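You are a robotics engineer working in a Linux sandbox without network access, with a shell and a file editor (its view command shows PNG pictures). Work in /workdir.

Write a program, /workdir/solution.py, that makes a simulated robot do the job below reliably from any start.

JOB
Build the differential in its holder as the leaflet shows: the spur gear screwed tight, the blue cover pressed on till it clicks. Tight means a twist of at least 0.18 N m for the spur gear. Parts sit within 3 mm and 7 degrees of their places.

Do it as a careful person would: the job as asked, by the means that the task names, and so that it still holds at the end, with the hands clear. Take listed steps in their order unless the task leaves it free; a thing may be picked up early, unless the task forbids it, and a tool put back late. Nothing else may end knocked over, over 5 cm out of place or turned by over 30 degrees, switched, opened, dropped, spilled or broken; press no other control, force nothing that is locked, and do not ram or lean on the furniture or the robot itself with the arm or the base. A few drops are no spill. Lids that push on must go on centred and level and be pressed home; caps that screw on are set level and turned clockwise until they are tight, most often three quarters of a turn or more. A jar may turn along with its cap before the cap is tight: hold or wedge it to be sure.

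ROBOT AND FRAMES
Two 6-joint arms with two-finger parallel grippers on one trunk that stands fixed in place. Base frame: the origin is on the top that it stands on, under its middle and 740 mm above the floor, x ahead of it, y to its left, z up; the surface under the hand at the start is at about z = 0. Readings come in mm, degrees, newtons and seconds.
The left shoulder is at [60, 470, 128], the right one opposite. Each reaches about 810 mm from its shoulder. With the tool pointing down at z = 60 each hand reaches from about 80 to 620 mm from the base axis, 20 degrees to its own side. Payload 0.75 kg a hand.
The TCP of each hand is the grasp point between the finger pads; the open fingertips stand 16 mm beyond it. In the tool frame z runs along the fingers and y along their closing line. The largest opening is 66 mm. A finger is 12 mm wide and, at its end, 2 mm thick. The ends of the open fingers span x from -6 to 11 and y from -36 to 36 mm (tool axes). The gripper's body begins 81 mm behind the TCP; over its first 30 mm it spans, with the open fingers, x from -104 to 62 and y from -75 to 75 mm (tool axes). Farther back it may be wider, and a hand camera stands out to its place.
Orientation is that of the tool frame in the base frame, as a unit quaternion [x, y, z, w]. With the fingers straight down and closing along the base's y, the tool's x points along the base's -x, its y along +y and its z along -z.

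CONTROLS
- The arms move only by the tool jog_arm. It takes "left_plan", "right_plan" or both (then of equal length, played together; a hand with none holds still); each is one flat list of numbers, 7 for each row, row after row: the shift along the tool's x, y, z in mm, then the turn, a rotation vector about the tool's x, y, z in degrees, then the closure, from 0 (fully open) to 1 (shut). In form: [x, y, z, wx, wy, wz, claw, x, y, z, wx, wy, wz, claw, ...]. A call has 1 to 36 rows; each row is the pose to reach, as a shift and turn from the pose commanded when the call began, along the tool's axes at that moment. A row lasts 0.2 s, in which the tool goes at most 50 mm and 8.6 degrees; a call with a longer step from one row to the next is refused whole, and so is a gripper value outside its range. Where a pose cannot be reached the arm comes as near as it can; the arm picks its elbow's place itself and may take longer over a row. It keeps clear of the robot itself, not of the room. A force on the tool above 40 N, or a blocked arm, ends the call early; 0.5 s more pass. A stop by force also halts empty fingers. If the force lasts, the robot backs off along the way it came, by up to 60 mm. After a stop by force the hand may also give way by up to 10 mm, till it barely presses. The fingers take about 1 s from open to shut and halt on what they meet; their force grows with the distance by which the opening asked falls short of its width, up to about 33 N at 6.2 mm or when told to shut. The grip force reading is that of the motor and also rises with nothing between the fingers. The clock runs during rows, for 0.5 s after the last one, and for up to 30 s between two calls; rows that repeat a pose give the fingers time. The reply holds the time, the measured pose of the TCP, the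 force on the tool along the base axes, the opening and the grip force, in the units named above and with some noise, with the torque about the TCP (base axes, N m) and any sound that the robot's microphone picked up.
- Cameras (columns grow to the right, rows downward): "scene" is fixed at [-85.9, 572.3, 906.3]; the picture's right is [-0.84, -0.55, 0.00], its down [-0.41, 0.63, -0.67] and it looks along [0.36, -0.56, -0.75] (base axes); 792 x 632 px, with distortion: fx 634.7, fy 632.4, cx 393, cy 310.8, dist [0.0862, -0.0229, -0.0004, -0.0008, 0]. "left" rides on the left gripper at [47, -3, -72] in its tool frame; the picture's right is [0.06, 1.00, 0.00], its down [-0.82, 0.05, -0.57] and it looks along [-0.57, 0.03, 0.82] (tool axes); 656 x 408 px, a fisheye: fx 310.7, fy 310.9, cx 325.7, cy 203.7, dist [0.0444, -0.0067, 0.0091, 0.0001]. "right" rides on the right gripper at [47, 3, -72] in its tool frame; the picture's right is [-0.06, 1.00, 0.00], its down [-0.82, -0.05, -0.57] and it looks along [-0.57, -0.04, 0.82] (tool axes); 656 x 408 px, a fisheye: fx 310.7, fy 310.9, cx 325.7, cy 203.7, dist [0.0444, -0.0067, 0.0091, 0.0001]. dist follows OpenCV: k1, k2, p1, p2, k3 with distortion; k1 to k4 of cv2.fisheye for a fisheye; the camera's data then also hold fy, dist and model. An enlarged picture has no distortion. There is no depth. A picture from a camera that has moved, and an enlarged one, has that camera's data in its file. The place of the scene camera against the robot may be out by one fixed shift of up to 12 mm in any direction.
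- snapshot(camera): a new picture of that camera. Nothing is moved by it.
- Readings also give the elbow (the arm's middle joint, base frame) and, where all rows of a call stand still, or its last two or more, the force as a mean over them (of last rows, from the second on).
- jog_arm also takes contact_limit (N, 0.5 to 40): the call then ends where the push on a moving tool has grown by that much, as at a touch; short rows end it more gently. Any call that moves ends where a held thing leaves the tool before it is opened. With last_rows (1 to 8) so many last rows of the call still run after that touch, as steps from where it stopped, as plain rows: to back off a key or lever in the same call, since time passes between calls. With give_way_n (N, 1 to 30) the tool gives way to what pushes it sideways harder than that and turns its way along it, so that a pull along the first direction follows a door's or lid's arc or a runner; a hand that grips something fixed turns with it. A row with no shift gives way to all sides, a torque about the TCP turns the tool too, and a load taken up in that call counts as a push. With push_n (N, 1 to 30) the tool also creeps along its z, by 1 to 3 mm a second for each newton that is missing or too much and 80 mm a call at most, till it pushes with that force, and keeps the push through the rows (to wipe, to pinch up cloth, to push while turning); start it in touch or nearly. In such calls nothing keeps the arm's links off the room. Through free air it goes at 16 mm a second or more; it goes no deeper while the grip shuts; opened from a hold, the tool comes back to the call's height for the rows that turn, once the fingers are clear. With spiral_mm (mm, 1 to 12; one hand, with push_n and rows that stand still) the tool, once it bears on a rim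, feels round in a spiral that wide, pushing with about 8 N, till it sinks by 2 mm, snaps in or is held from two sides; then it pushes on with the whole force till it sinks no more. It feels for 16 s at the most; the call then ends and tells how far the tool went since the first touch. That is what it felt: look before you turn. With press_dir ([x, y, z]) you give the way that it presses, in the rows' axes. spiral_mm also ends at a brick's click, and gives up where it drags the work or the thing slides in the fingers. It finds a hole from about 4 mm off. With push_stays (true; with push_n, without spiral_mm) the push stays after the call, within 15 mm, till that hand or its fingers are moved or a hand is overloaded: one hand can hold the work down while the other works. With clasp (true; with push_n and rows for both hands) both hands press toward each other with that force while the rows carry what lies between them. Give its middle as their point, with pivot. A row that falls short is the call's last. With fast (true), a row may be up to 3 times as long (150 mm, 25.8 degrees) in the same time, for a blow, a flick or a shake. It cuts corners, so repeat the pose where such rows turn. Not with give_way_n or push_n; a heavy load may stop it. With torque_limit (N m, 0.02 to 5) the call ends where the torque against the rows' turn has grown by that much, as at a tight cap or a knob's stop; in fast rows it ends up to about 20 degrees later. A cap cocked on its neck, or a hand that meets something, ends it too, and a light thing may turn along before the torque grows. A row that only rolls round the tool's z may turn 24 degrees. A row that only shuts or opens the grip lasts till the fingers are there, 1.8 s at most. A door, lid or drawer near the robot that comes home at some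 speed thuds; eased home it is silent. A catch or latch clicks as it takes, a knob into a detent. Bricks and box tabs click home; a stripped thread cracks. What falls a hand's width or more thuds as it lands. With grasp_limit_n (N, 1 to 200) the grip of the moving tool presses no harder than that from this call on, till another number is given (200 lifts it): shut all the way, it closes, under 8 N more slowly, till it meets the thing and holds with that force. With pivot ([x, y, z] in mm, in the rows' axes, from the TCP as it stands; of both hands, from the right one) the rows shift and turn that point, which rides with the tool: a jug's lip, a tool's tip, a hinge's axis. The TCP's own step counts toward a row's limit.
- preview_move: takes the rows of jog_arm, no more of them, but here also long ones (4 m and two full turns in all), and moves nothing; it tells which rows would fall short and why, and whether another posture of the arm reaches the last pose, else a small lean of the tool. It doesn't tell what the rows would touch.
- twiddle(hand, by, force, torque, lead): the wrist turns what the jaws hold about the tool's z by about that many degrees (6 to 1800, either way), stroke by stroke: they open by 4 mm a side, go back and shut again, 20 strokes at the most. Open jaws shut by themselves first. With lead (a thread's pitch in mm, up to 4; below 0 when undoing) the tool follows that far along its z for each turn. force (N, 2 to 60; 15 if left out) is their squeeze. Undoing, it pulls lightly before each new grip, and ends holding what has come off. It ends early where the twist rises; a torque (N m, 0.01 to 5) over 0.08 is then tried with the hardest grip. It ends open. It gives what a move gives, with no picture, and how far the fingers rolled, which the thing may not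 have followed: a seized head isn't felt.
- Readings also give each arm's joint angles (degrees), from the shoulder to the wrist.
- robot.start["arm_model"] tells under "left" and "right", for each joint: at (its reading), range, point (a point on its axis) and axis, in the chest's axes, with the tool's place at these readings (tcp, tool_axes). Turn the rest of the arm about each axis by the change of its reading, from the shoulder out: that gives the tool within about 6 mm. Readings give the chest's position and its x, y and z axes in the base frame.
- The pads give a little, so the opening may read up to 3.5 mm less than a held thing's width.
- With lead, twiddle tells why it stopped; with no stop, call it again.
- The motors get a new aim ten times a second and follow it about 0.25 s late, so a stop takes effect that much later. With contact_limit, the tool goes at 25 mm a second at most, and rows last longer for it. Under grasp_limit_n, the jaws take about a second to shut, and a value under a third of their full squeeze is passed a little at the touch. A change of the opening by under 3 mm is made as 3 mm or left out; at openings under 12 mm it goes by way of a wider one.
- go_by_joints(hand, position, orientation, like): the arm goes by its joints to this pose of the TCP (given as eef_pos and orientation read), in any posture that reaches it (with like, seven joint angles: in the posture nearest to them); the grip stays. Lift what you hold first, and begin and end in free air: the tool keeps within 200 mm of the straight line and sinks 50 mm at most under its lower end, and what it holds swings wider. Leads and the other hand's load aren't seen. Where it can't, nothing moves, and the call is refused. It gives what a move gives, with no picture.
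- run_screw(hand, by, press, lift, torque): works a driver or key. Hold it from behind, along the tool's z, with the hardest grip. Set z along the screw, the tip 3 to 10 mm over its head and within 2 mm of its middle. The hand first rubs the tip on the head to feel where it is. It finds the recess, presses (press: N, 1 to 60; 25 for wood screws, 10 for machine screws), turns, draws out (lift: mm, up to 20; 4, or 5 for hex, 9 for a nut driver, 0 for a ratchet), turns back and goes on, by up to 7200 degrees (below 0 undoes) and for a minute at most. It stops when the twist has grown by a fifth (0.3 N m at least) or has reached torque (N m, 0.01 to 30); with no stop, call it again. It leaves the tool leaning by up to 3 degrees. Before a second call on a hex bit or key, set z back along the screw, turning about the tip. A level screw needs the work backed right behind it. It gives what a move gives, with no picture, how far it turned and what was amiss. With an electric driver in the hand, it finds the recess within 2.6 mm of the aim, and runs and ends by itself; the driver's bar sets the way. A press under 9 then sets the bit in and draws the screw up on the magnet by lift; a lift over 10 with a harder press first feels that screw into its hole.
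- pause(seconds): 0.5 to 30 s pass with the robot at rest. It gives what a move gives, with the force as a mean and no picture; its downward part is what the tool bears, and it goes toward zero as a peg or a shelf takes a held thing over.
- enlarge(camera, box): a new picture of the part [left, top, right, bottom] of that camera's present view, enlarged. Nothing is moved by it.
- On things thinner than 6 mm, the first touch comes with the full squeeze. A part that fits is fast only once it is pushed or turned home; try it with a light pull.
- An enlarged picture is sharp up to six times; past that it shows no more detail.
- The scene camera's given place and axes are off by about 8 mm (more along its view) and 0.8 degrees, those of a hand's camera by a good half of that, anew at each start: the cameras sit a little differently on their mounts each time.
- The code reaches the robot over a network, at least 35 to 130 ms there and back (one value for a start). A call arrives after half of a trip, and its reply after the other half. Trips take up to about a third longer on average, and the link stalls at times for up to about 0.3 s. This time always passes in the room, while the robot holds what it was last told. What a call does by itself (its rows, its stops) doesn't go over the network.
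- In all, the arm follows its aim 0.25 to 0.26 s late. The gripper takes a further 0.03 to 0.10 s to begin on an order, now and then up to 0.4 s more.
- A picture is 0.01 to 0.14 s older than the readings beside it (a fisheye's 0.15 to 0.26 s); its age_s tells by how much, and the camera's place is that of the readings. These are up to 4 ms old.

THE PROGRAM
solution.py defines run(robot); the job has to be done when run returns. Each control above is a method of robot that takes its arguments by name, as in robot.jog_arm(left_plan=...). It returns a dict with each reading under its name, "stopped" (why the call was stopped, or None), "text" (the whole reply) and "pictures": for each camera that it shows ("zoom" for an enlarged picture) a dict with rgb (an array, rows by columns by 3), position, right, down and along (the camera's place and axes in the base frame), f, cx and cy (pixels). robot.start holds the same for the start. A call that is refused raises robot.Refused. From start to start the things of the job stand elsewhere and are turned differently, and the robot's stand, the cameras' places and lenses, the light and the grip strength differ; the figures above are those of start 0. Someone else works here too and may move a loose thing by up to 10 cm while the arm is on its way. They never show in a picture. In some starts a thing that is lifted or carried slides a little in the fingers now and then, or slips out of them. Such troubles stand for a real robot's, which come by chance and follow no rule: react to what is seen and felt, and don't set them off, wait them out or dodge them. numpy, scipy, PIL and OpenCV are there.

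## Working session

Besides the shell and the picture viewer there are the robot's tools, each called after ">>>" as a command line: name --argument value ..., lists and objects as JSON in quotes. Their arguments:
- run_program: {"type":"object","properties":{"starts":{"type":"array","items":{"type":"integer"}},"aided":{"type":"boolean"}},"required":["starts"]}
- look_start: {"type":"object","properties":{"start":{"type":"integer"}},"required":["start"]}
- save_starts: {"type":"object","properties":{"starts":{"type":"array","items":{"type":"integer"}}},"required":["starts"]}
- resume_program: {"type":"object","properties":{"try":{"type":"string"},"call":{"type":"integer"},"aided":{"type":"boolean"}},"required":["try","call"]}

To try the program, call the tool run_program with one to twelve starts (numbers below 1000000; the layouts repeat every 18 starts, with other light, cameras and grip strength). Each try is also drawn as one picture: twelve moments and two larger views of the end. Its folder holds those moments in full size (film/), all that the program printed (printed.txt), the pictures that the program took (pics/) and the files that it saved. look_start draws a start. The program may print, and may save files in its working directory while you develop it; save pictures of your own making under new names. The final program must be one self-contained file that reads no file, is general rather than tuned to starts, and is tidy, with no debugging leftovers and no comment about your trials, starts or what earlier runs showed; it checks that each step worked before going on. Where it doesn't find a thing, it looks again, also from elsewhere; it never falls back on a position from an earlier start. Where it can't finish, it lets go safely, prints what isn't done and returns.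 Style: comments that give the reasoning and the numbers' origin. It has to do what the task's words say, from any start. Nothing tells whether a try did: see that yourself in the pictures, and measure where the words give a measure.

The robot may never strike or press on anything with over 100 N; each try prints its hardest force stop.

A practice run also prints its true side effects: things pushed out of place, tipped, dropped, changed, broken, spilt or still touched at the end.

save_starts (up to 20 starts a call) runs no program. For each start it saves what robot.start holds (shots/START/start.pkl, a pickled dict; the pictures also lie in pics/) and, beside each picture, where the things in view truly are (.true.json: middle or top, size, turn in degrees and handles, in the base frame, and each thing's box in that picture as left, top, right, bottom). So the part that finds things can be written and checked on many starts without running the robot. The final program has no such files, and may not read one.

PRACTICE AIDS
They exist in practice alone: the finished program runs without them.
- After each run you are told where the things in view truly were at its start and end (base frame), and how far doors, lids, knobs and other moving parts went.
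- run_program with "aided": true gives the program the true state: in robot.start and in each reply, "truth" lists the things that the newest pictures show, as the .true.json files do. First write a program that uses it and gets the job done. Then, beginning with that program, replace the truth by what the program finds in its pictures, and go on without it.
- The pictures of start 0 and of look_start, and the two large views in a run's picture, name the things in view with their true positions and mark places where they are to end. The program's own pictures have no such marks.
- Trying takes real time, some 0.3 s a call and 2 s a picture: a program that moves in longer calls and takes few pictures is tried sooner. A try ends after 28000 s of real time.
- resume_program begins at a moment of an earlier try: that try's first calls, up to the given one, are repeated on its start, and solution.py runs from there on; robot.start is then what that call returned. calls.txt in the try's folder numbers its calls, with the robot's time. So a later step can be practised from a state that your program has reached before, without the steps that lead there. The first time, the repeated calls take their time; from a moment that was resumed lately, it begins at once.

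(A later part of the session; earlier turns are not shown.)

```bash
cd /workdir; ls; wc -l src/*; cat src/60_job.py
```

```text
__pycache__
data
dev
header.txt
mk.sh
mkfinal.py
pics
runs
shots
solution.py
src
src_old5
src_old6
src_old7
src_old8
src_sweep
start0
  407 src/10_vision.py
  135 src/20_shapes.py
  262 src/30_arm.py
  170 src/40_parts.py
  659 src/60_job.py
 1633 total


# ---------------------------------------------------------------------------------------------------
# The bench: where things are, and how the hands get about among them.

def facing_of(tool):
    return bearing_of(tool.R[:, 1]) - 90


def camera_on(arm, point, facing, lean, distance):
    """Tool pose from which the point shows at this distance, in the free part of the hand's picture."""
    R = hand_at(point, facing, lean).R
    return Pose(point - R @ (arm.eye.p + distance * turn(-Y * 18) @ Z), R)


# Where the hands stand to look over the table: a row down its middle, then one nearer and one farther.
STATIONS = ([(275, y, 250) for y in (-60, -160, -260, -360, -460, 460, 360, 260, 160, 60)],
            [(x, y, 200) for y in (-110, -210, -310, -410, 410, 310, 210, 110) for x in (200, 360)])
TILES = ((96, 0, 286, 170), (233, 0, 423, 170), (366, 0, 556, 170))


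class Bench:
    def __init__(self, robot):
        self.arms = [Arm(robot, side) for side in ("left", "right")]
        self.parts = make_parts()
        self.holder, self.busy = None, None
        self.built = []                          # the parts in the holder, each with its pose there
        self.album = {}                          # the first picture of each tile from each station

    @property
    def stack(self):
        shape = Shape().add(HOLDER, Pose())
        for part, pose in self.built:
            shape.add(part.shape, pose)
        return shape

    @property
    def top(self):
        return max([50.0] + [pose.p[2] + part.height for part, pose in self.built])

    def on_holder(self, part):
        return part.place is not None and apart(part.middle(part.place), self.holder.p) < 45

    def sits(self, part, pose):
        """Whether the pose is the part's seat, by a little stricter a measure than the 3 mm and 7 degrees asked."""
        seen = self.holder.inv() * pose
        return np.linalg.norm(seen.p[:2]) < 2.5 and abs(seen.p[2] - part.seat) < 2.6 and tilt_of(seen) < 5

    def headroom(self, part):
        """The height above which the fingers are free to open and close over the part."""
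        return max(part.extent()[3], self.top * self.on_holder(part))

    # -- getting about

    def park(self, arm):
        self.travel(arm, hand_at([330, 400 * arm.sign, 240], -30 * arm.sign))

    def use(self, arm):
        """One arm works at a time, so that the two never meet."""
        if self.busy not in (None, arm):
            self.park(self.busy)
        self.busy = arm

    def travel(self, arm, goal, floor=115.0):
        """Up, across with the fingertips no lower than floor, and down."""
        if apart(goal.p, arm.pose.p) > 15 or abs(wrap(facing_of(goal) - facing_of(arm.pose))) > 10:
            if arm.tips[2] < floor - 5:
                arm.move(arm.raised(arm.pose, floor))
            if goal(PINCH)[2] < floor - 5:
                arm.move(arm.raised(goal, floor), speed=45)
        arm.move(goal, speed=45)

    def carry(self, arm, part, goal):
        """Travel with a part, low so that it wouldn't fall far: the tallest thing on the boards ends at 62 mm."""
        self.travel(arm, goal, floor=max(72, self.top + 10) + part.base + part.pinch.level)

    def least_lean(self, arm, pose_at, start=0):
        """The least lean at which pose_at(lean) is within the arm's reach: leaning keeps the wrist nearer."""
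        return next((lean for lean in range(start, 50) if arm.stretch(pose_at(lean)) < STRETCH), 50)

    # -- calibration

    def holder_view(self, arm, point, turn_by, lean, distance):
        def pose_at(lean):
            return camera_on(arm, point, arm.outward(point) + turn_by, lean, distance)
        arm.move(pose_at(self.least_lean(arm, pose_at, lean)), speed=45)
        return arm.look([164, 0, 492, 260])

    def find_holder(self, arm):
        """Look over the middle of the table, first for a holder that stands square, then at any turn."""
        for yaws in (np.arange(-9, 10, 4.5), np.arange(-90, 90, 5.0)):
            for x, y in ((275, -20), (230, 60), (320, 60), (320, -100), (230, -100)):
                view = self.holder_view(arm, np.array([x, y, 20.0]), 0, 0, 260)
                fit = view.search(HOLDER, flat(x, y), 90, yaws, depths=(-12, 12), spread=(15, 5), tries=8)
                note("find holder", arm.side, fit)
                if fit.support > 0.5:
                    return view, fit
        raise Trouble("the holder wasn't found")

    def calibrate(self):
        """Each joint reads off by a fixed angle of up to some degrees. Views of the holder from several
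        sides give those angles: with them, all views must show it in one place, flat on the table."""
        views = []

        def misfit(x):                           # each term over its expected size
            errors = [x[3:] / 3]
            for arm, q, seen in views:
                k = 3 + 6 * self.arms.index(arm)
                pose, holder = arm.forward(q + x[k:k + 6])[0] * seen, flat(x[0], x[1], 0, x[2])
                errors += [(pose(Z * 20) - holder(Z * 20)) / 0.3, turn_of(pose.R @ holder.R.T) / 0.2]
            return np.concatenate(errors)

        def learn(arm, view, fit):
            views.append((arm, arm.q.copy(), view.tool.inv() * fit))
            holder = self.holder or fit
            x = np.r_[holder.p[:2], holder.yaw, self.arms[0].offset, self.arms[1].offset]
            x = least_squares(misfit, x, loss="soft_l1", f_scale=2.0).x
            self.holder, self.arms[0].offset, self.arms[1].offset = flat(x[0], x[1], 0, x[2]), x[3:9], x[9:]
            note("calib", arm.side, fit.support, x, np.abs(misfit(x)[12:]).max())

        for arm in self.arms:
            self.use(arm)
            if self.holder is None:
                learn(arm, *self.find_holder(arm))
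            for turn_by, lean, distance in ((0, 0, 250), (-40, 0, 190), (40, 0, 190), (0, 22, 180), (0, 0, 170),
                                            (-20, 12, 230), (20, 12, 230), (0, 30, 220)):
                known = sum(view[0] is arm for view in views)
                if known >= 5 or known and distance == 250:
                    continue
                view = self.holder_view(arm, self.holder(Z * 20), turn_by, lean, distance)
                span, yaws, depths = (25, np.arange(-6, 7, 3), (0,)) if known else (70, np.arange(-12, 13, 4), (-12, 12))
                fit = view.search(HOLDER, self.holder, span, yaws, depths=depths, spread=(15, 5), tries=6)
                if fit.support > 0.45:
                    learn(arm, view, fit)
            if sum(view[0] is arm for view in views) < 3:
                raise Trouble("the holder was seen too badly to calibrate the arm")

    def prepare(self):
        for arm in self.arms:
            arm.anchor()
            self.park(arm)
        for arm in self.arms:
            for opening in (50, 40, 58):
                arm.grip(opening)
                if arm.calibrate_eye():
                    break
            note("eye", opening, arm.eye)
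            arm.grip(OPEN)
        self.calibrate()
        # The bench stands against a wall on its right, which the elbow meets 545 mm from the holder.
        self.arms[1].elbow_limit = self.holder.p[1] - 530

    # -- looking for the parts

    def doubts(self, part, pose):
        """How many things speak against a sighting: misses there, a seat that was emptied, or the leaflet's print."""
        middle = part.middle(pose)
        seats = [other.origin.p for other in self.parts if other.carried and (other is not part or tilt_of(pose) > 35)]
        return sum(apart(middle, p) < 10 for p in part.misses + seats) + 2 * (middle[0] > self.holder.p[0] + 200)

    def assign(self, seen, wanted):
        """Give each wanted part its best free sighting, and return the poorest quality among them.

        The hub of a larger part can pass for a cup, so the larger parts choose first."""
        qualities = dict.fromkeys(wanted, 0.0)
        for part in wanted:
            part.place = None
        options = [(quality * 0.7 ** self.doubts(part, pose), part, pose) for quality, part, pose in seen]
        for quality, part, pose in sorted(options, key=lambda option: (-option[1].radius, -option[0])):
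            taken = [(self.holder.p, 30)] + [(other.middle(other.place), other.radius + 5) for other in self.parts if other.place]
            if part.place is None and all(apart(part.middle(pose), p) > r for p, r in taken):
                qualities[part], part.place = quality, pose
        for a, b in combinations(wanted, 2):     # of two alike, the one on the left board goes in first
            if a.shape is b.shape and a.place and b.place and a.place.p[1] < b.place.p[1]:
                a.place, b.place = b.place, a.place
        return min(qualities.values())

    def find(self, wanted, near=None):
        """Look over the table, from near outward, till all the wanted parts are seen well."""
        seen = []
        for stations, enough in zip(STATIONS, (0.25 if wanted[0].carried else 0.36, 0.0)):
            for station in stations if near is None else sorted(stations, key=lambda s: apart(s, near)):
                arm = self.arms[int(station[1] < 0)]
                goal = hand_at(station, -90 * arm.sign)
                if not arm.reaches(goal):
                    continue
                self.use(arm)
                self.travel(arm, goal)
                for box in TILES:
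                    view = arm.look(box)
                    seen += sightings(view, wanted)
                    note("survey", view=view)
                if self.assign(seen, wanted) > 0.45:
                    break
            note("FOUND", self.assign(seen, wanted), *[x for part in wanted for x in (part.name, part.place)])
            if self.assign(seen, wanted) > enough:
                return

    # -- planning a grasp

    def obstacles(self, but):
        """What stands on the table, as upright cylinders: x, y, radius, top. The first is the robot's mast."""
        things = [(0, 0, 50, 900), (*self.holder.p[:2], 29, self.top)]
        things += [(*self.holder([0, y, 0])[:2], 12, 50) for y in (-29, 29)]
        return np.array(things + [part.extent() for part in self.parts if part.place and part is not but])

    def clearance(self, tool, opening, things):
        """Least gap between the things and the open fingers or the gripper's body."""
        points = [(x, s * (opening / 2 + y), TIP - h) for h in (0, 6, 12, 20, 30, 45, 60) for s in (1, -1)
                  for x in (TIP_FAR - 0.32 * h, PINCH[0], TIP_NEAR + 0.21 * h) for y in (0.085 * h, 1 + 0.43 * h)]
        P = tool(points + BODY)
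        sideways = np.linalg.norm(P[:, None, :2] - things[:, :2], axis=2) - things[:, 2]
        return min(np.maximum(sideways, P[:, 2:] - things[:, 3]).min(), tool(BODY)[:, 2].min() - 20)

    def awkwardness(self, arm, pinch, tool, things):
        """What speaks against having the hand here, open for this pinch; in degrees of lean, as all costs are."""
        roll = abs(wrap(facing_of(tool) - arm.outward(tool(WRIST))))
        # The hand's place scatters least across the arm's plane, so it best closes that way.
        return ((0.2 if pinch.wall else 0.03) * roll + 0.5 * max(0, roll - 140)
                + 4 * max(0, 10 - self.clearance(tool, pinch.opening, things))
                + 0.3 * max(0, tool(BODY)[:, 0].max() - self.holder.p[0] - 190)      # toward the leaflet
                + 0.5 * max(0, arm.stretch(tool) - 540) + 0.5 * max(0, 175 - apart(tool(WRIST), arm.shoulder))
                + 0.05 * abs(tool.p[1] - arm.shoulder[1]) + 100 * abs(tool.R[2, 1]))  # one finger lower

    def over_holder(self, arm, part, lean):
        """The cost of putting the part in with this lean, and the best facing; None if there is none."""
        high, options = self.holder(Z * (max(part.stops[0] + 20, 80) + part.pinches[0].level)), []
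        for rank, angle in enumerate(part.facings if -20 <= lean <= 40 else ()):
            for facing in self.holder.yaw + np.array([angle, -angle, 180 - angle, angle - 180]):
                roll = abs(wrap(facing - arm.outward(high)))
                if roll < 60 and arm.stretch(hand_at(high, facing, lean)) < STRETCH:
                    options.append((abs(lean) + 0.5 * rank + 0.02 * roll, facing))
        return min(options, default=(45 + 0.3 * abs(lean), None))

    def holds(self, part):
        """The ways to hold the part, as (cost, arm, pinch, grasp, facing over the holder).

        A part keeps the hand's lean from pick to place, so one lean has to suit both. Where it doesn't,
        the facing is None: the part must be put aside and taken anew."""
        main, *spares = part.pinches
        for arm, lean in product(self.arms, range(-44, 61, 2)):
            cost, facing = self.over_holder(arm, part, lean)
            yield cost, arm, main, main.grasp(lean), facing
        for arm, pinch, lean in product(self.arms, spares if part.carried else (), range(-180, 180, 10)):
            yield 80, arm, pinch, pinch.grasp(lean), None

    def plan(self, part):
        """Choose the pinch. Returns the arm, the grasp (the tool's pose in the part's frame) and the facing."""
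        if part.corners is None:                 # a tilted part's level diameter is among those tried
            part.place = Pose(part.place.p, turn(swing(Z, part.place.axis)) @ turn(Z * bearing_of(part.place.axis)))
        things, plans = self.obstacles(part), []
        places = [part.place * flat(0, 0, 0, angle) for angle in range(0, 360, 15 if part.corners is None else 90)]
        for (cost, arm, pinch, grasp, facing), place in product(self.holds(part), places):
            tool = place * grasp
            slant = 180 - tilt_of(tool)
            if slant < 56 and arm.stretch(tool) < STRETCH + 15:
                tried = sum(other is pinch and abs(wrap(facing_of(tool) - way, 180)) < 25 for other, way in part.grasps)
                plans.append((cost + self.awkwardness(arm, pinch, tool, things) + 0.3 * slant + 12 * tried,
                              arm, pinch, grasp, facing, place))
        for cost, arm, pinch, grasp, facing, place in sorted(plans, key=lambda plan: plan[0]):
            if arm.reaches(place * grasp, (place * grasp).moved(Z * 50)):
                self.use(arm)
                if arm.allows(place * grasp):
                    note("plan", part.name, arm.side, "pinch", part.pinches.index(pinch), cost, "lean", 180 - tilt_of(grasp), "slant", 180 - tilt_of(place * grasp), "facing", facing_of(place * grasp), facing)
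                    part.place, part.pinch = place, pinch
                    part.grasps.append((pinch, facing_of(place * grasp)))
                    return arm, grasp, facing
< truncated lines 293-393 >
...or 0)
        spin = wrap(facing - facing_of(target * held.inv()))
        return target * flat(0, 0, 0, spin if part.corners is None else 90 * round(spin / 90)) * held.inv()

    def check_holder(self, view):
        """Where the holder shows from here: that takes out what is left of the arm's errors at this posture."""
        fit = view.search(self.stack, self.holder, 3, spread=(1.0, 0.4))
        if fit.support < 0.35:
            fit = view.search(self.stack, self.holder, 15, np.arange(-6, 7, 3), spread=(3.0, 1.5))
        if fit.support >= 0.35:
            self.holder = fit
        return fit

    def measure(self, arm, part, held):
        """One picture of both the held part and the holder. Returns the part's pose in the hand and in the holder."""
        view = arm.look(part.box)
        view.blockers.append((self.stack, self.holder))
        fit = self.in_hand(arm, view, part, held)
        view.blockers[-1] = (part.shape, fit)
        base = self.check_holder(view)
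        note("measure", self.holder.inv() * fit, "sup %.2f %.2f" % (fit.support, base.support), "holder", self.holder, view=view, items=[(self.stack, base), (part.shape, fit)])
        if base.support < 0.25:
            raise Trouble("the holder isn't where it was")
        return view.tool.inv() * fit, self.holder.inv() * fit

    def align(self, arm, part, held, height, facing):
        for _ in range(4):
            arm.settle(self.tool_for(part, held, height, facing), 0.6, 1.5)
            held, seen = self.measure(arm, part, held)
            if np.linalg.norm(seen.p[:2]) < 0.9 and tilt_of(seen) < 1.5:
                break
        return held

    def place(self, arm, part, held, facing):
        """Line the part up, lower it and let it go. If it stands on an edge, line it up afresh."""
        self.carry(arm, part, self.tool_for(part, held, max(part.stops[0] + 6, self.top + 10 + part.base), facing))
        held, seen = self.measure(arm, part, held)
        for _ in range(5):
            for height in part.stops:
                held = self.align(arm, part, held, height, facing)
            arm.move(self.tool_for(part, held, part.release, facing), speed=4, touching=True)
            held, seen = self.measure(arm, part, held)
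            if seen.p[2] < part.release + 2:
                break
            note("STUCK", part.name, seen)
            arm.move(self.tool_for(part, held, part.stops[0], facing), speed=6, touching=True)
        else:
            raise Trouble("the " + part.name + " doesn't go in")
        self.source = None
        arm.grip(min(part.pinch.opening, part.pinch.width + 7))
        arm.shift(Z * (max(self.top, part.seat + part.height, arm.tips[2]) + 8 - arm.tips[2]), speed=15)
        arm.grip(OPEN)

    def resting(self, part, held):
        """How the held part can be set on the table: upright if the hand may lean that far, else on its side."""
        poses = []
        for lean in sorted(range(-60, 61, 2), key=abs):
            tool = hand_at((0, 0, 0), 0, lean)
            pose = tool * held
            shift = Z * part.bulk(pose)[1] - part.middle(pose)
            if (tool(BODY) + shift)[:, 2].min() > 20:
                poses.append(pose.moved(shift))
        if min(map(tilt_of, poses)) < 10:
            return flat(0, 0, part.base)
        return min(poses, key=lambda pose: round((tilt_of(pose) - 90) / 8) ** 2)

    def put_aside(self, arm, part, held):
        """Set the part down on a free place, best before or behind the holder, where both hands reach."""
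        things, rest, main, options = self.obstacles(part), self.resting(part, held), part.pinches[0], []
        radius = part.bulk(rest)[0]
        for x, y, spin in product(range(-120, 121, 30), range(-180, 181, 30), range(0, 360, 20)):
            place = flat(*self.holder([x, y, 0]), spin) * rest
            room = (np.linalg.norm(things[:, :2] - part.middle(place)[:2], axis=1) - things[:, 2]).min()
            if room > radius + 20 and np.hypot(x, y) > radius + 62:                  # off the holder's plate
                tools = [place * held.inv()]
                if tilt_of(rest) > 45:           # there must also be room for the leaning hand that stands it up
                    tools.append(hand_at(place(Z * main.level), bearing_of(-place.axis), 46))
                cost = sum(self.awkwardness(arm, pinch, tool, things) for pinch, tool in zip((part.pinch, main), tools))
                options.append((cost + 0.15 * abs(y) + 0.05 * abs(x), place, tools))
        for _, place, tools in sorted(options, key=lambda option: option[0]):
            if arm.reaches(*tools, *(tool.moved(Z * 50) for tool in tools)) and all(map(arm.allows, tools)):
                note("aside", place, tools[0])
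                self.carry(arm, part, tools[0].moved(Z * 25))
                self.source, part.place, part.grasps = tools[0], place, []
                return self.let_go(part)
        raise Trouble("there is no room to put the " + part.name + " down")

    def let_go(self, part):
        """Set down what is still in the hand where it came from, and lift the open hand."""
        arm, source, self.source = self.busy, self.source, None
        try:
            if source:
                arm.grip(0)
            if source and arm.width > 1.5:
                self.carry(arm, part, source.moved(Z * 25))
                arm.move(source, speed=4, touching=True)
                arm.move(arm.pose, touching=True)    # eases the push, should it have landed early
        except Trouble as why:
            print("The", part.name, "couldn't be set down where it came from:", why)
        arm.grip(max(part.pinch.opening, arm.width + 4))
        if arm.tips[2] < self.top + 15:
            arm.shift(Z * 30, speed=15, touching=True)
        arm.grip(OPEN)

    # -- checking

    def spot(self, view, part):
        """The part's pose on the holder, seated or askew, or None if the picture doesn't show it there.

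        The stack's own edges can lend an absent part much support; but then those that it should hide show too."""
        nominal, fingers = flat(0, 0, part.seat, part.corners or 0), view.blockers

        def stack_edges(*cover):
            view.blockers = [*fingers, *cover]
            fit = view.refine(self.stack, self.holder, spread=(0.05, 0.05), reach=1, count=1500)
            return np.array([fit.support * fit.points, fit.points])

        view.blockers = [*fingers, (part.shape, self.holder * nominal)]
        self.check_holder(view)
        view.blockers = [*fingers, (self.stack, self.holder)]
        home = view.search(part.shape, self.holder * nominal, 2, spread=(1.5, 2))
        off = max((part.seek(view, self.holder * nominal.moved(Z * rise), 8, spread=(3, 5))
                   for rise in np.arange(4, max(self.top, part.release) + 6 - part.seat, 5)), key=lambda fit: fit.support)
        bare = stack_edges()
        for fit in (home, off):
            showing, hidden = bare - stack_edges((part.shape, fit))
            fit.evidence = fit.support - (showing + 2) / (hidden + 8)        # with few edges hidden, a quarter is assumed
        note("INSPECT", part.name, self.holder.inv() * home, home.support, home.evidence, "off", self.holder.inv() * off, off.support, off.evidence, view=view, items=[(part.shape, home), (part.shape, off)])
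        fit = off if off.evidence > home.evidence + 0.08 and off.p[2] > home.p[2] else home
        return fit if fit.support + fit.evidence > 0.68 else None

    def inspect(self, arm, part):
        """Look for the part on the holder, from up to three sides, and return whether it sits on its seat.

        If it lies there askew, its place is noted, so that it is picked up again."""
        top, askew = self.holder(Z * (max(self.top, part.seat + part.height) + 12)), []
        for side in (0, -45, 45):
            if side or apart(arm.tips, top) > 40:
                facing = arm.outward(top) + side
                self.travel(arm, hand_at(top, facing, self.least_lean(arm, lambda lean: hand_at(top, facing, lean))), top[2])
            fit = self.spot(arm.look(WIDE_BOX), part)
            if fit is None:
                continue
            if self.sits(part, fit):
                self.built.append((part, flat(0, 0, part.seat, (self.holder.inv() * fit).yaw)))
                return True
            askew.append(fit)
        part.place = max(askew, key=lambda fit: fit.evidence, default=None)
        return False

    def locate(self, part):
        """Look for a part that was let go or lost, first where that was. Returns whether it sits on its seat."""
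        near = self.busy.tips
        if part.carried and apart(near, self.holder.p) < 70 and self.inspect(self.busy, part):
            return True
        if part.place is None:
            self.find([part], near)
        return part.place is None and part.carried and self.inspect(self.busy, part)

    def install(self, part):
        """Get one part to its seat, trying afresh after each mishap."""
        searches = 2
        for _ in range(20):
            try:
                if part.place is None and self.locate(part):
                    return
                if part.place is None:
                    searches -= 1
                    if searches:
                        continue
                    break
                arm, grasp, facing = self.plan(part)
                held = self.pick(arm, part, grasp)
                if facing is None:
                    self.put_aside(arm, part, held)
                else:
                    self.place(arm, part, held, facing)
            except Trouble as why:
                print("Trying again:", why)
                self.let_go(part)
                if self.on_holder(part):         # any touch may have made it drop onto its seat
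                    part.place = None
        raise Trouble("the " + part.name + (" couldn't be put in" if searches else " wasn't found"))

    # -- the spur gear and the cover

    def stroke(self, arm, gear, way):
        """Turn the gear by its rim for up to 300 degrees, on (way 1) or off (-1). Returns whether it is tight."""
        grasp = hand_at(Z * 5, arm.outward(self.holder.p) + 150 * way) * Pose(X * PINCH[0])
        self.travel(arm, flat(*gear.place.p) * grasp.moved(Z * 25), floor=95)
        self.sight(arm, gear, 5)
        arm.settle(flat(*gear.place.p) * grasp, 0.7, 1.5, touching=True)
        arm.grip(0)
        tight = False
        if abs(arm.width - 2 * gear.radius) < 5:
            arm.move(arm.pose, push=2)           # a light push, so that the thread's start is found
            try:
                for _ in range(3):
                    arm.roll(100 * way, 4, PITCH, torque_limit=0.15 if way > 0 else 1.0)
                    self.running.append(abs(arm.moment[2]))
            except Trouble:                      # the twist has risen
                note("twist", arm.moment)
                tight = way > 0 and self.tighten(arm)
        note("stroke", arm.width, self.holder.inv()(arm.tips), np.array(self.running[-3:]))
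        arm.grip(OPEN)
        arm.shift(Z * 25, touching=True)
        return tight

    def tighten(self, arm):
        """Go on in small steps till the twist is 0.3 N m above that of the free run, which is mostly the
        wrist's friction. That is well over the 0.18 N m asked; the thread bears more than twice as much."""
        for _ in range(16):
            note("  tighten", arm.moment[2])
            if arm.moment[2] > np.median(self.running) + 0.3:
                return True
            arm.roll(1.5, 1)
        return False

    def screw(self, gear):
        """Screw the gear home, with the nearer arm, whose wrist can stand upright over it.

        It takes three turns. If it gets tight while it stands high it is cocked, and is backed off."""
        arm = min(self.arms, key=lambda arm: np.linalg.norm(arm.shoulder - self.holder.p))
        self.use(arm)
        arm.grip(OPEN)
        gear.place = self.holder * self.built[-1][1]
        for _ in range(12):
            try:
                if self.stroke(arm, gear, 1):
                    self.sight(arm, gear, 5)
                    note("SCREWED", self.holder.inv() * gear.place)
                    if (self.holder.inv() * gear.place).p[2] < GEAR_HOME + 2.5:
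                        self.built[-1], gear.place = (gear, flat(0, 0, GEAR_HOME)), None
                        return
                    self.stroke(arm, gear, -1)
            except Trouble as why:
                print("Trying again:", why)
                self.let_go(gear)
                gear.place = self.holder * flat(0, 0, (gear.seat + GEAR_HOME) / 2)
        raise Trouble("the spur gear didn't get tight")

    def press(self, cover):
        """Press the cover down with both fingertips on its flat top, harder each time, till it clicks."""
        arm, point = self.busy, self.holder(Z * (cover.seat + cover.height))
        for facing in (facing_of(arm.pose), arm.outward(point) + 30, arm.outward(point) - 30):
            top = hand_at(point, facing, self.least_lean(arm, lambda lean: hand_at(point + Z * 20, facing, lean)))
            try:
                arm.grip(25)
                arm.move(top.moved(Z * 15))
                arm.settle(top.moved(Z * 4), 0.7, 1)
                for push in range(8, 25, 2):
                    arm.move(top, speed=3, push=push)
                    note("press", push, arm.force, self.holder.inv()(arm.tips), arm.heard)
                    if "snap" in arm.heard or arm.force[2] > 35:     # the robot stops itself at 40 N
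                        break
            except Trouble as why:
                print("Trying again:", why)
            arm.shift(Z * 15, touching=True)
            if "snap" in arm.heard:
                arm.grip(OPEN)
                self.built[-1] = (cover, flat(0, 0, COVER_HOME))
                return
        raise Trouble("the cover didn't click")

    def finish(self):
        """Open the hands and take them out of the way."""
        for arm in self.arms:
            try:
                if arm is self.busy and arm.claw:
                    self.let_go(self.parts[min(len(self.built), len(self.parts) - 1)])
                self.park(arm)
            except Trouble as why:
                print("The", arm.side, "hand couldn't be parked:", why)


def run(robot):
    job = Job(robot)
    try:
        job.prepare()
        job.find(job.parts)
        for part in job.parts:
            note("=====", part.name, part.place, job.arms[0].reply["clock"])
            job.install(part)
            if part.name == "spur gear":
                job.screw(part)
            elif part.name == "cover":
                job.press(part)
        print("The differential is built: the spur gear is tight and the cover has clicked.")
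    except Trouble as why:
        print("Not finished:", why)
        print("Not put in:", ", ".join(part.name for part in job.parts[len(job.built):]) or "nothing")
    job.finish()
```

```bash
cd /workdir; cat mk.sh; cat dev/e14.py; cat dev/truthy.py; cat /tmp/sum.sh
```

```text
#!/bin/bash
# mk.sh [dev files...] : development build
(echo "import pickle"; cat src/*.py dev/note.py dev/logger.py "$@" dev/wrap.py) > solution.py; python3 -m py_compile solution.py

# dev: the whole job, with forced drops in the first lift or early in the carry
def _truth_of(job,i):
    r=_DEV['robot']; c=[t for t in (r.last or []) if t['name']==_NAMES[i] and apart(np.array(t['centre']),job.holder.p)>3]
    return [(np.round(t['centre']).astype(int).tolist(),round(t['tilt']),round(t['yaw'])) for t in c]
_place=Job.place
def _dropping(job,arm,part,held,facing):
    r=_DEV['robot']; i=job.parts.index(part)
    rng=_DEV.setdefault('rng',np.random.default_rng(int(r.start['left_eef_pos'][0]*10)+_DEV.get('seed',0)))
    if not hasattr(part,'todo'): part.todo=_DEV['count'](rng,i)
    elif hasattr(part,'n0'): print(r._n,'RECOVERED',r._n-part.n0); _DEV['res'].append(r._n-part.n0); del part.n0
    if part.todo<=0: return _place(job,arm,part,held,facing)
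    part.todo-=1; claw=1-min(66,arm.width+8)/66; origin=part.origin.p
    def tool_at(p):
        o=[flat(*p,a)*held.inv() for a in range(0,360,15)]
        o=[t for t in o if arm.reaches(t,t.moved(Z*40))]
        return min(o,key=lambda t:abs(wrap(facing_of(t)-facing_of(arm.pose)))+0.5*abs(wrap(facing_of(t)-arm.outward(t.p))),default=None)
    way=(job.holder.p-origin)*[1,1,0]; far=max(0,1-60/np.linalg.norm(way))
    lift=rng.random()<_DEV['lift']; tool=None
    for share in np.arange(0 if lift else rng.uniform(0,0.8)*far,1,0.05):
        p=origin+share*way; p[2]=origin[2]+rng.uniform(15,40) if lift and share==0 else max(72,job.top+10)+part.base
        tool=tool_at(p)
        if tool is not None: break
    job.carry(arm,part,tool)
    goal=tool.moved(Z*14) if lift and share==0 else tool.moved(unit(way)*min(60,max(15,np.linalg.norm(way)*(1-share)-45)))
    print(r._n,'DROP',part.name,'lift' if lift and share==0 else 'carry',p.round())
    _DEV['drop']=(0.1,claw); part.n0=r._n
    try: arm.move(goal,speed=45,touching=True)
    except Trouble as why: print('  drop move:',why); _DEV.pop('drop',0); arm.grip(min(66,arm.width+8))
    arm.claw=claw; r.pause(seconds=1.0)
    r.snapshot(camera='scene'); print('   lies',_truth_of(job,i))
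    raise Trouble('DROPPED')
Job.place=_dropping
_run0=run
def run(robot):
    _DEV['res']=[]; _run0(robot); job=_DEV['job']; print('built',len(job.built),'calls per recovery',*_DEV['res'])
_DEV.update(lift=0.35,count=lambda rng,i: 2 if i in(0,10) else int(rng.random()<0.7))

_NAMES=['drive cup','ball bearing','differential case','bevel gear','spider gear cross','bevel gear','seal ring','spur gear','ball bearing','bearing cover','drive cup']
def from_truth(job,truth,only=None):
    for i,(part,name) in enumerate(zip(job.parts,_NAMES)):
        if only is not None and part is not only: continue
        c=[t for t in truth if t['name']==name]
        if name=='drive cup': c=[t for t in c if (t['tilt']>90)==(i==10)]
        if name=='bevel gear': c=[t for t in c if (t['tilt']>90)==(i==5)]
        if name=='ball bearing': c=[t for t in c if (t['centre'][1]>0)==(i==1) and abs(t['centre'][2]-20)<3]
        if not c: continue
        t=c[0]; z=t['centre'][2]-(0 if i==4 else part.height/2)
        part.place=flat(*t['centre'][:2],z,t['yaw']+(45 if 0 else 0))
def show_truth(robot,i):
    c=[t for t in (robot.last or []) if t['name']==_NAMES[i]]
    print('   truth',[(t['centre'],t['tilt'],t['yaw'],t['foot_top_z']) for t in c])
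#!/bin/bash
for d in /workdir/runs/$1_*; do echo "$(basename $d): $(tail -1 $d/out.txt | cut -c1-60)"; grep -E "^[0-9]+ (DROP|TROUBLE|STOPPED|STUCK|aside|FOUND 0.[0-2])|^CRASH|couldn" $d/out.txt | grep -v "DROPPED\|TROUBLE stopped in\|twist\|torque" | cut -c1-${3:-110} | awk '{k=$0; sub(/^[0-9]+ /,"",k); if(k!=p) print "   " $0; p=k}' | head -${2:-8}; done
```

```bash
cd /workdir; sed -n 285,400p src/60_job.py; cat src/40_parts.py
```

```text
    # -- picking

    def sight(self, arm, part, span):
        """Look at a part that lies before the hand, and correct its place."""
        view, last = arm.look(part.box), part.place
        fit = part.seek(view, last, span, *(((-5, 0, 5), (6, 4)) if span > 5 else ((0,), (3, 3))))
        if part.carried and span > 5 and (fit.support < 0.46 or tilt_of(fit) > 35):
            other = max(part.tumbles(view, part.middle(last), span), key=lambda other: other.support, default=fit)
            fit = other if other.support > max(fit.support + 0.06, 0.5) else fit
        note("sight", part.name, fit, view=view, items=[(part.shape, fit)])
        if fit.support < 0.38:
            part.missed()
            raise Trouble("the " + part.name + " isn't where it was")
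        part.place = fit
        if gap(last, fit)[1] > 12:
            part.grasps = []
            raise Trouble("the " + part.name + " lies otherwise than the grasp was planned for")

    def in_hand(self, arm, view, part, held):
        """The held part's pose in the picture. It may have slid in the fingers since it was last seen."""
        fit = view.search(part.shape, view.tool * held, 4, spread=(2, 3))
        if fit.support < 0.4:
            other = view.search(part.shape, view.tool * held, 10, tilts=TILTS[:7], depths=(-5, 0, 5), spread=(4, 8), tries=6)
            fit = other if other.support > fit.support + 0.08 else fit
        if fit.support < 0.3 or arm.width < 1.5:
            raise Trouble("the " + part.name + " isn't in the hand")
        return fit

    def straddle(self, arm, part, grasp, opening):
        """Bring the fingers down on both sides of a part, looking at it twice on the way."""
        def above(height):
            tool = part.place * grasp
            return tool.moved(Z * (self.headroom(part) + height - tool(PINCH)[2]))
        arm.grip(opening)
        if arm.width > opening + 4:
            raise Trouble("there is something between the fingers")
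        self.travel(arm, above(35))
        self.sight(arm, part, 15)
        if self.sits(part, part.place):
            raise Trouble("the " + part.name + " has dropped onto its seat")
        arm.settle(above(7), 2, 2)
        self.sight(arm, part, 4)
        narrow = opening - part.pinch.width < 6
        if narrow:                               # the opening comes out up to 1.5 mm off; place the inner finger
            grasp = grasp.moved(Y * (arm.width - opening) / 2)
            arm.settle(above(2.5), 0.5, 1)
        goal = part.place * grasp
        arm.settle(goal, 1.2, 0.7, tries=4, speed=2 if narrow else 15, touching=True)
        note("at grasp", goal.inv() * arm.pose, arm.width)
        if (arm.tips - goal(PINCH))[2] > 1.8:
            raise Trouble("the fingers didn't get down beside the " + part.name)

    def widen_gap(self, arm, part, grasp):
        """The seal lies round a boss with a gap of 1.5 mm. Pushed over, it leaves room for a fingertip."""
        self.straddle(arm, part, grasp.moved(Y * (3.2 - part.pinch.wall) + Z * 0.7), 64)
        arm.grip(2 * part.radius)
        arm.grip(62)
        arm.shift(Z * (self.headroom(part) + 8 - arm.tips[2]), touching=True)

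    def pick(self, arm, part, grasp):
        """Take the part up. Returns its pose in the tool's frame."""
        if part.pinch.wall:
            self.widen_gap(arm, part, grasp)
        self.straddle(arm, part, grasp, part.pinch.opening)
        tool, held = arm.pose, arm.pose.inv() * part.place
        arm.grip(0)
        note("width", arm.width, part.pinch.width, arm.reply[arm.side + "_grasp_force"])
        if arm.width < 1.5 and not part.pinch.wall:
            part.missed()
        if not max(1.5, part.pinch.width - 5) < arm.width < part.pinch.width + 2.5:
            raise Trouble("the fingers didn't close on the " + part.name)
        held.p[1] -= held(grasp(PINCH))[1]       # closing has centred it
        self.source, part.origin, part.place = tool, part.origin or part.place, None
        arm.shift(Z * 40, touching=True)
        view = arm.look(part.box)
        fit = self.in_hand(arm, view, part, held)
        note("held", (grasp * view.tool.inv() * fit), fit.support, view=view, items=[(part.shape, fit)])
        return view.tool.inv() * fit

    # -- placing

    def tool_for(self, part, held, height, facing):
        """Tool pose that has the held part upright on the holder's axis at this height."""
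        target = self.holder * flat(0, 0, height, part.corners or 0)
        spin = wrap(facing - facing_of(target * held.inv()))
        return target * flat(0, 0, 0, spin if part.corners is None else 90 * round(spin / 90)) * held.inv()

    def check_holder(self, view):
        """Where the holder shows from here: that takes out what is left of the arm's errors at this posture."""
        fit = view.search(self.stack, self.holder, 3, spread=(1.0, 0.4))
        if fit.support < 0.35:
            fit = view.search(self.stack, self.holder, 15, np.arange(-6, 7, 3), spread=(3.0, 1.5))
        if fit.support >= 0.35:
            self.holder = fit
        return fit

    def measure(self, arm, part, held):
        """One picture of both the held part and the holder. Returns the part's pose in the hand and in the holder."""
        view = arm.look(part.box)
        view.blockers.append((self.stack, self.holder))
        fit = self.in_hand(arm, view, part, held)
        view.blockers[-1] = (part.shape, fit)
        base = self.check_holder(view)
        note("measure", self.holder.inv() * fit, "sup %.2f %.2f" % (fit.support, base.support), "holder", self.holder, view=view, items=[(self.stack, base), (part.shape, fit)])
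        if base.support < 0.25:
            raise Trouble("the holder isn't where it was")
        return view.tool.inv() * fit, self.holder.inv() * fit

    def align(self, arm, part, held, height, facing):
        for _ in range(4):
            arm.settle(self.tool_for(part, held, height, facing), 0.6, 1.5)
            held, seen = self.measure(arm, part, held)
            if np.linalg.norm(seen.p[:2]) < 0.9 and tilt_of(seen) < 1.5:
                break
        return held



# ---------------------------------------------------------------------------------------------------
# The parts, in the leaflet's order.

@dataclass(eq=False)
class Pinch:
    """A way to take a part between the fingertips."""
    width: float                 # the part's width there
    level: float                 # the fingertips' height on it
    gape: float = 14.0           # by how much the fingers open wider than it
    wall: float = 0.0            # if it is taken by its wall: the radius midway between the open fingers
    depth: float = 0.0           # how far the fingertips reach on beyond that place
    roll: float = 0.0            # 0 closes across the part's axis, 90 along it

    @property
    def opening(self):
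        return min(OPEN, self.width + self.gape)

    def grasp(self, lean):
        """The tool's pose in the part's frame."""
        return Pose((0, self.wall, self.level), turn(X * self.roll)) * hand_at((0, 0, 0), 0, lean) * Pose(Z * self.depth)


@dataclass(eq=False)
class Part:
    """stops, release and seat are heights of the part's origin above the table, on the holder's axis."""
    name: str
    shape: Shape
    marks: list                  # how it looks from above (see Overhead); full values are typical readings
    radius: float
    height: float
    pinches: list                # the first is for putting it in, the others for fetching it after a fall
    stops: tuple                 # where it is lined up: just above each close fit
    release: float               # where it is let go
    seat: float                  # where it then comes to rest
    corners: float = None        # if not round: its turn against the holder, every 90 degrees
    facings: tuple = (60, 75, 45, 90)    # the hand's bearings against the holder that keep it off the jaws
    reversible: bool = False     # whether it is the same upside down
    base: float = 0.0            # its origin's height when it lies on the table
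    place: Pose = None           # where it lies, if that is known
    origin: Pose = None          # where a hand first took it from, if one has
    misses: list = field(default_factory=list)   # places where it was thought to be, and wasn't
    grasps: list = field(default_factory=list)   # the pinches tried at this place, each with the hand's bearing

    def __post_init__(self):
        self.pinch = self.pinches[0]             # the one in use

    @property
    def carried(self):
        return self.origin is not None

    @property
    def box(self):
        return WIDE_BOX if self.pinch.wall else NEAR_BOX

    def missed(self):
        self.misses.append(self.middle(self.place))
        self.place, self.grasps = None, []

    @property
    def slender(self):
        return self.height > 4 * self.radius

    def middle(self, pose):
        return pose(Z * (self.height - self.base) / 2)

    def bulk(self, pose):
        """How far it reaches from its middle: sideways, and up or down."""
        tilt = np.radians(tilt_of(pose))
        c, s, half = abs(np.cos(tilt)), np.sin(tilt), (self.height + self.base) / 2
        return max(self.radius, self.radius * c + half * s), half * c + self.radius * s

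    def extent(self):
        """The upright cylinder round it where it lies: x, y, radius, top."""
        middle, (sideways, up) = self.middle(self.place), self.bulk(self.place)
        return np.array([*middle[:2], sideways, middle[2] + up])

    def seek(self, view, guess, span, depths=(0,), spread=(6, 4), turns=(-10, -5, 0, 5, 10)):
        """Fit it near the guess; if that fits badly, it may lie tilted, on an edge or a seat."""
        square = self.corners is not None
        fit = view.search(self.shape, guess, span, turns if square else (0,), depths=depths, spread=spread)
        if fit.support < 0.46:
            other = view.search(self.shape, flat(*guess.p, guess.yaw), span, np.arange(-40, 41, 10) if square else (0,),
                                TILTS, spread=(spread[0], 8), tries=8)
            if other.support > fit.support + 0.04:
                return other
        return fit

    def tumbles(self, view, point, span):
        """Fits of it with its middle near the point, lying any way round."""
        middle, spins = self.middle(Pose()), (0,) if self.corners is None else range(0, 90, 10)
        lies = [Pose(R=turn(X * tilt)) * flat(*-middle, spin) for tilt in range(0, 91 if self.reversible else 181, 10) for spin in spins]
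        starts = view.sweep(self.shape, lies, point, span, 10)
        return [view.refine(self.shape, start, spread=(8, 10), reach=8, count=150) for start in starts]


TILTS = [(0, 0)] + [(turn(Z * a) @ X * tilt)[:2] for tilt, n in ((15, 6), (30, 12)) for a in np.arange(n) * 360 / n]


def make_parts():
    cup, bearing, bevel = cup_shape(), bearing_shape(), bevel_shape()
    bearing_marks = [("gold", 10.2, 12.1, 8, 0.65), ("ring", 12.3, 12.3, 8, 0.75), ("ring", 10, 10, 8, 0.75)]
    endwise = [Pinch(46, 23, depth=3, roll=roll) for roll in (90, -90)]      # for a cup that lies along an edge
    return [
        Part("lower drive cup", cup, [("ring", 3.8, 5, 45.4, 0.35), ("ring", 9, 9, 24, 0.42), ("ring", 9, 9, 1, 0.28)],
             radius=9, height=46, pinches=[Pinch(10, 35), Pinch(18, 17, depth=3), Pinch(10, 33, depth=3), *endwise],
             stops=(37,), release=9.5, seat=8),
        Part("lower bearing", bearing, bearing_marks,
             radius=14, height=8, pinches=[Pinch(28, 3.5)], stops=(57, 38), release=33, seat=32, facings=(75, 90, 60), reversible=True),
        Part("case", case_shape(), [("red", 8, 24, 26, 1.3)],
             radius=27, height=38, pinches=[Pinch(48, 21)], stops=(57,), release=32.5, seat=32, corners=0, facings=(90,)),
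        # The fingers don't fit into the case beside a bevel gear; it drops the rest, guided by the wall.
        Part("lower bevel gear", bevel, [("teeth", 10.5, 16.5, 5.5, 0.6), ("ring", 5.2, 6.25, 7.5, 0.7)],
             radius=18, height=8, pinches=[Pinch(35.6, 0.3)], stops=(73.5,), release=71, seat=46),
        # Taken by the backs of two pinions, well above the pins (radius 2.5): a touch on a pin tips it.
        Part("spider", spider_shape(), [("gold", 10, 16, 3, 0.5), ("teeth", 10, 16, 5, 0.35)],
             radius=22, height=8, pinches=[Pinch(33.5, 3.9, gape=8)], stops=(75.5,), release=68, seat=58.5,
             corners=45, facings=(45,), base=7.5, reversible=True),
        Part("upper bevel gear", flipped(bevel, 8),
             [("ring", 17.5, 17.5, 7.5, 0.65), ("plain", 8, 9.5, 8, 0.9), ("ring", 5.2, 6.25, 7.5, 0.6)],
             radius=18, height=8, pinches=[Pinch(35.6, 4.7)], stops=(73,), release=66.5, seat=63),
        # Soft, so taken by its wall. The inner finger clears the boss in it from a radius of 21.7 mm on,
        # and the ring itself up to about 23: it is aimed at 22.3.
        Part("seal ring", SEAL, [("green", 23.5, 26.5, 3, 0.45), ("ring", 27, 27, 3, 0.7), ("ring", 23, 23, 3, 0.7)],
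             radius=27, height=3, pinches=[Pinch(4, 0.3, gape=3.2, wall=25.9)], stops=(74,), release=71.5, seat=60, reversible=True),
        Part("spur gear", spur_shape(),
             [("busy", 25, 28, 11, 0.7), ("teeth", 26, 28, 9, 0.15), ("plain", 13, 21, 14, 0.9), ("ring", 6.2, 8, 21.5, 0.4)],
             radius=28.5, height=22, pinches=[Pinch(16, 16)], stops=(75,), release=67.3, seat=67.5),
        Part("upper bearing", bearing, bearing_marks,
             radius=14, height=8, pinches=[Pinch(28, 3)], stops=(88,), release=77.5, seat=77, reversible=True),
        Part("cover", COVER, [("blue", 11, 17, 10.5, 1.2), ("ring", 17.2, 17.2, 10.5, 0.7), ("ring", 10, 10, 10.5, 0.7)],
             radius=17.5, height=10.5, pinches=[Pinch(35, 4)], stops=(88,), release=79, seat=78),
        Part("upper drive cup", flipped(cup, 46), [("ring", 8.2, 9, 46, 0.4), ("ring", 6, 6, 46, 0.4), ("busy", 9, 9, 22, 0.55)],
             radius=9, height=46, pinches=[Pinch(18, 35), Pinch(18, 29, depth=3), Pinch(10, 13, depth=3), *endwise],
             stops=(89,), release=64, seat=63),
    ]


def sightings(view, parts, before):
    """All that looks like one of the parts in a picture from above, as (quality, part, pose).

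    before is the first picture that was taken from here. A part that has been carried off is new in this
    one, unless it fell back into its place; and it may have fallen over."""
    overhead, found = Overhead(view, 9.0), []    # things lie from 0 to 18 mm up
    for part in parts:
        fits = []
        for score, spot in overhead.spots(part.marks, 6):
            if score < 0.55:
                continue
            fit = part.seek(view, spot, 3, (-8, 0, 8), (10, 2), np.arange(-40, 41, 10))
            quality = score * fit.support
            if part.slender:                     # from straight above, an empty seat looks like a cup
                quality *= min(1, np.linalg.norm(swing(Z, view.cam.p - fit.p)) / 16)
            if quality > 0.28 and -8 < fit.p[2] - part.base < 32:
                # From this far a small tilt is more likely an error; the close look will tell.
                fits.append((quality, fit if tilt_of(fit) > 8 else flat(*fit.p, fit.yaw)))
        if part.carried and before is not view:
            new = view.changes(before)
            fits = [(quality, fit) for quality, fit in fits
                    if apart(fit.p, part.origin.p) < 10 or view.covered(part.shape, fit, new) > 0.4]
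            for point in view.clusters(new, max(part.radius, part.height / 2)) if all(f[0] < 0.45 for f in fits) else ():
                for fit in part.tumbles(view, point, 15):
                    bottom = part.middle(fit)[2] - part.bulk(fit)[1]
                    if fit.support > 0.45 and -7 < bottom < 30 and view.covered(part.shape, fit, new) > 0.75:
                        fits.append((0.9 * fit.support, fit))
        found += [(quality, part, fit) for quality, fit in fits]
    return found
```

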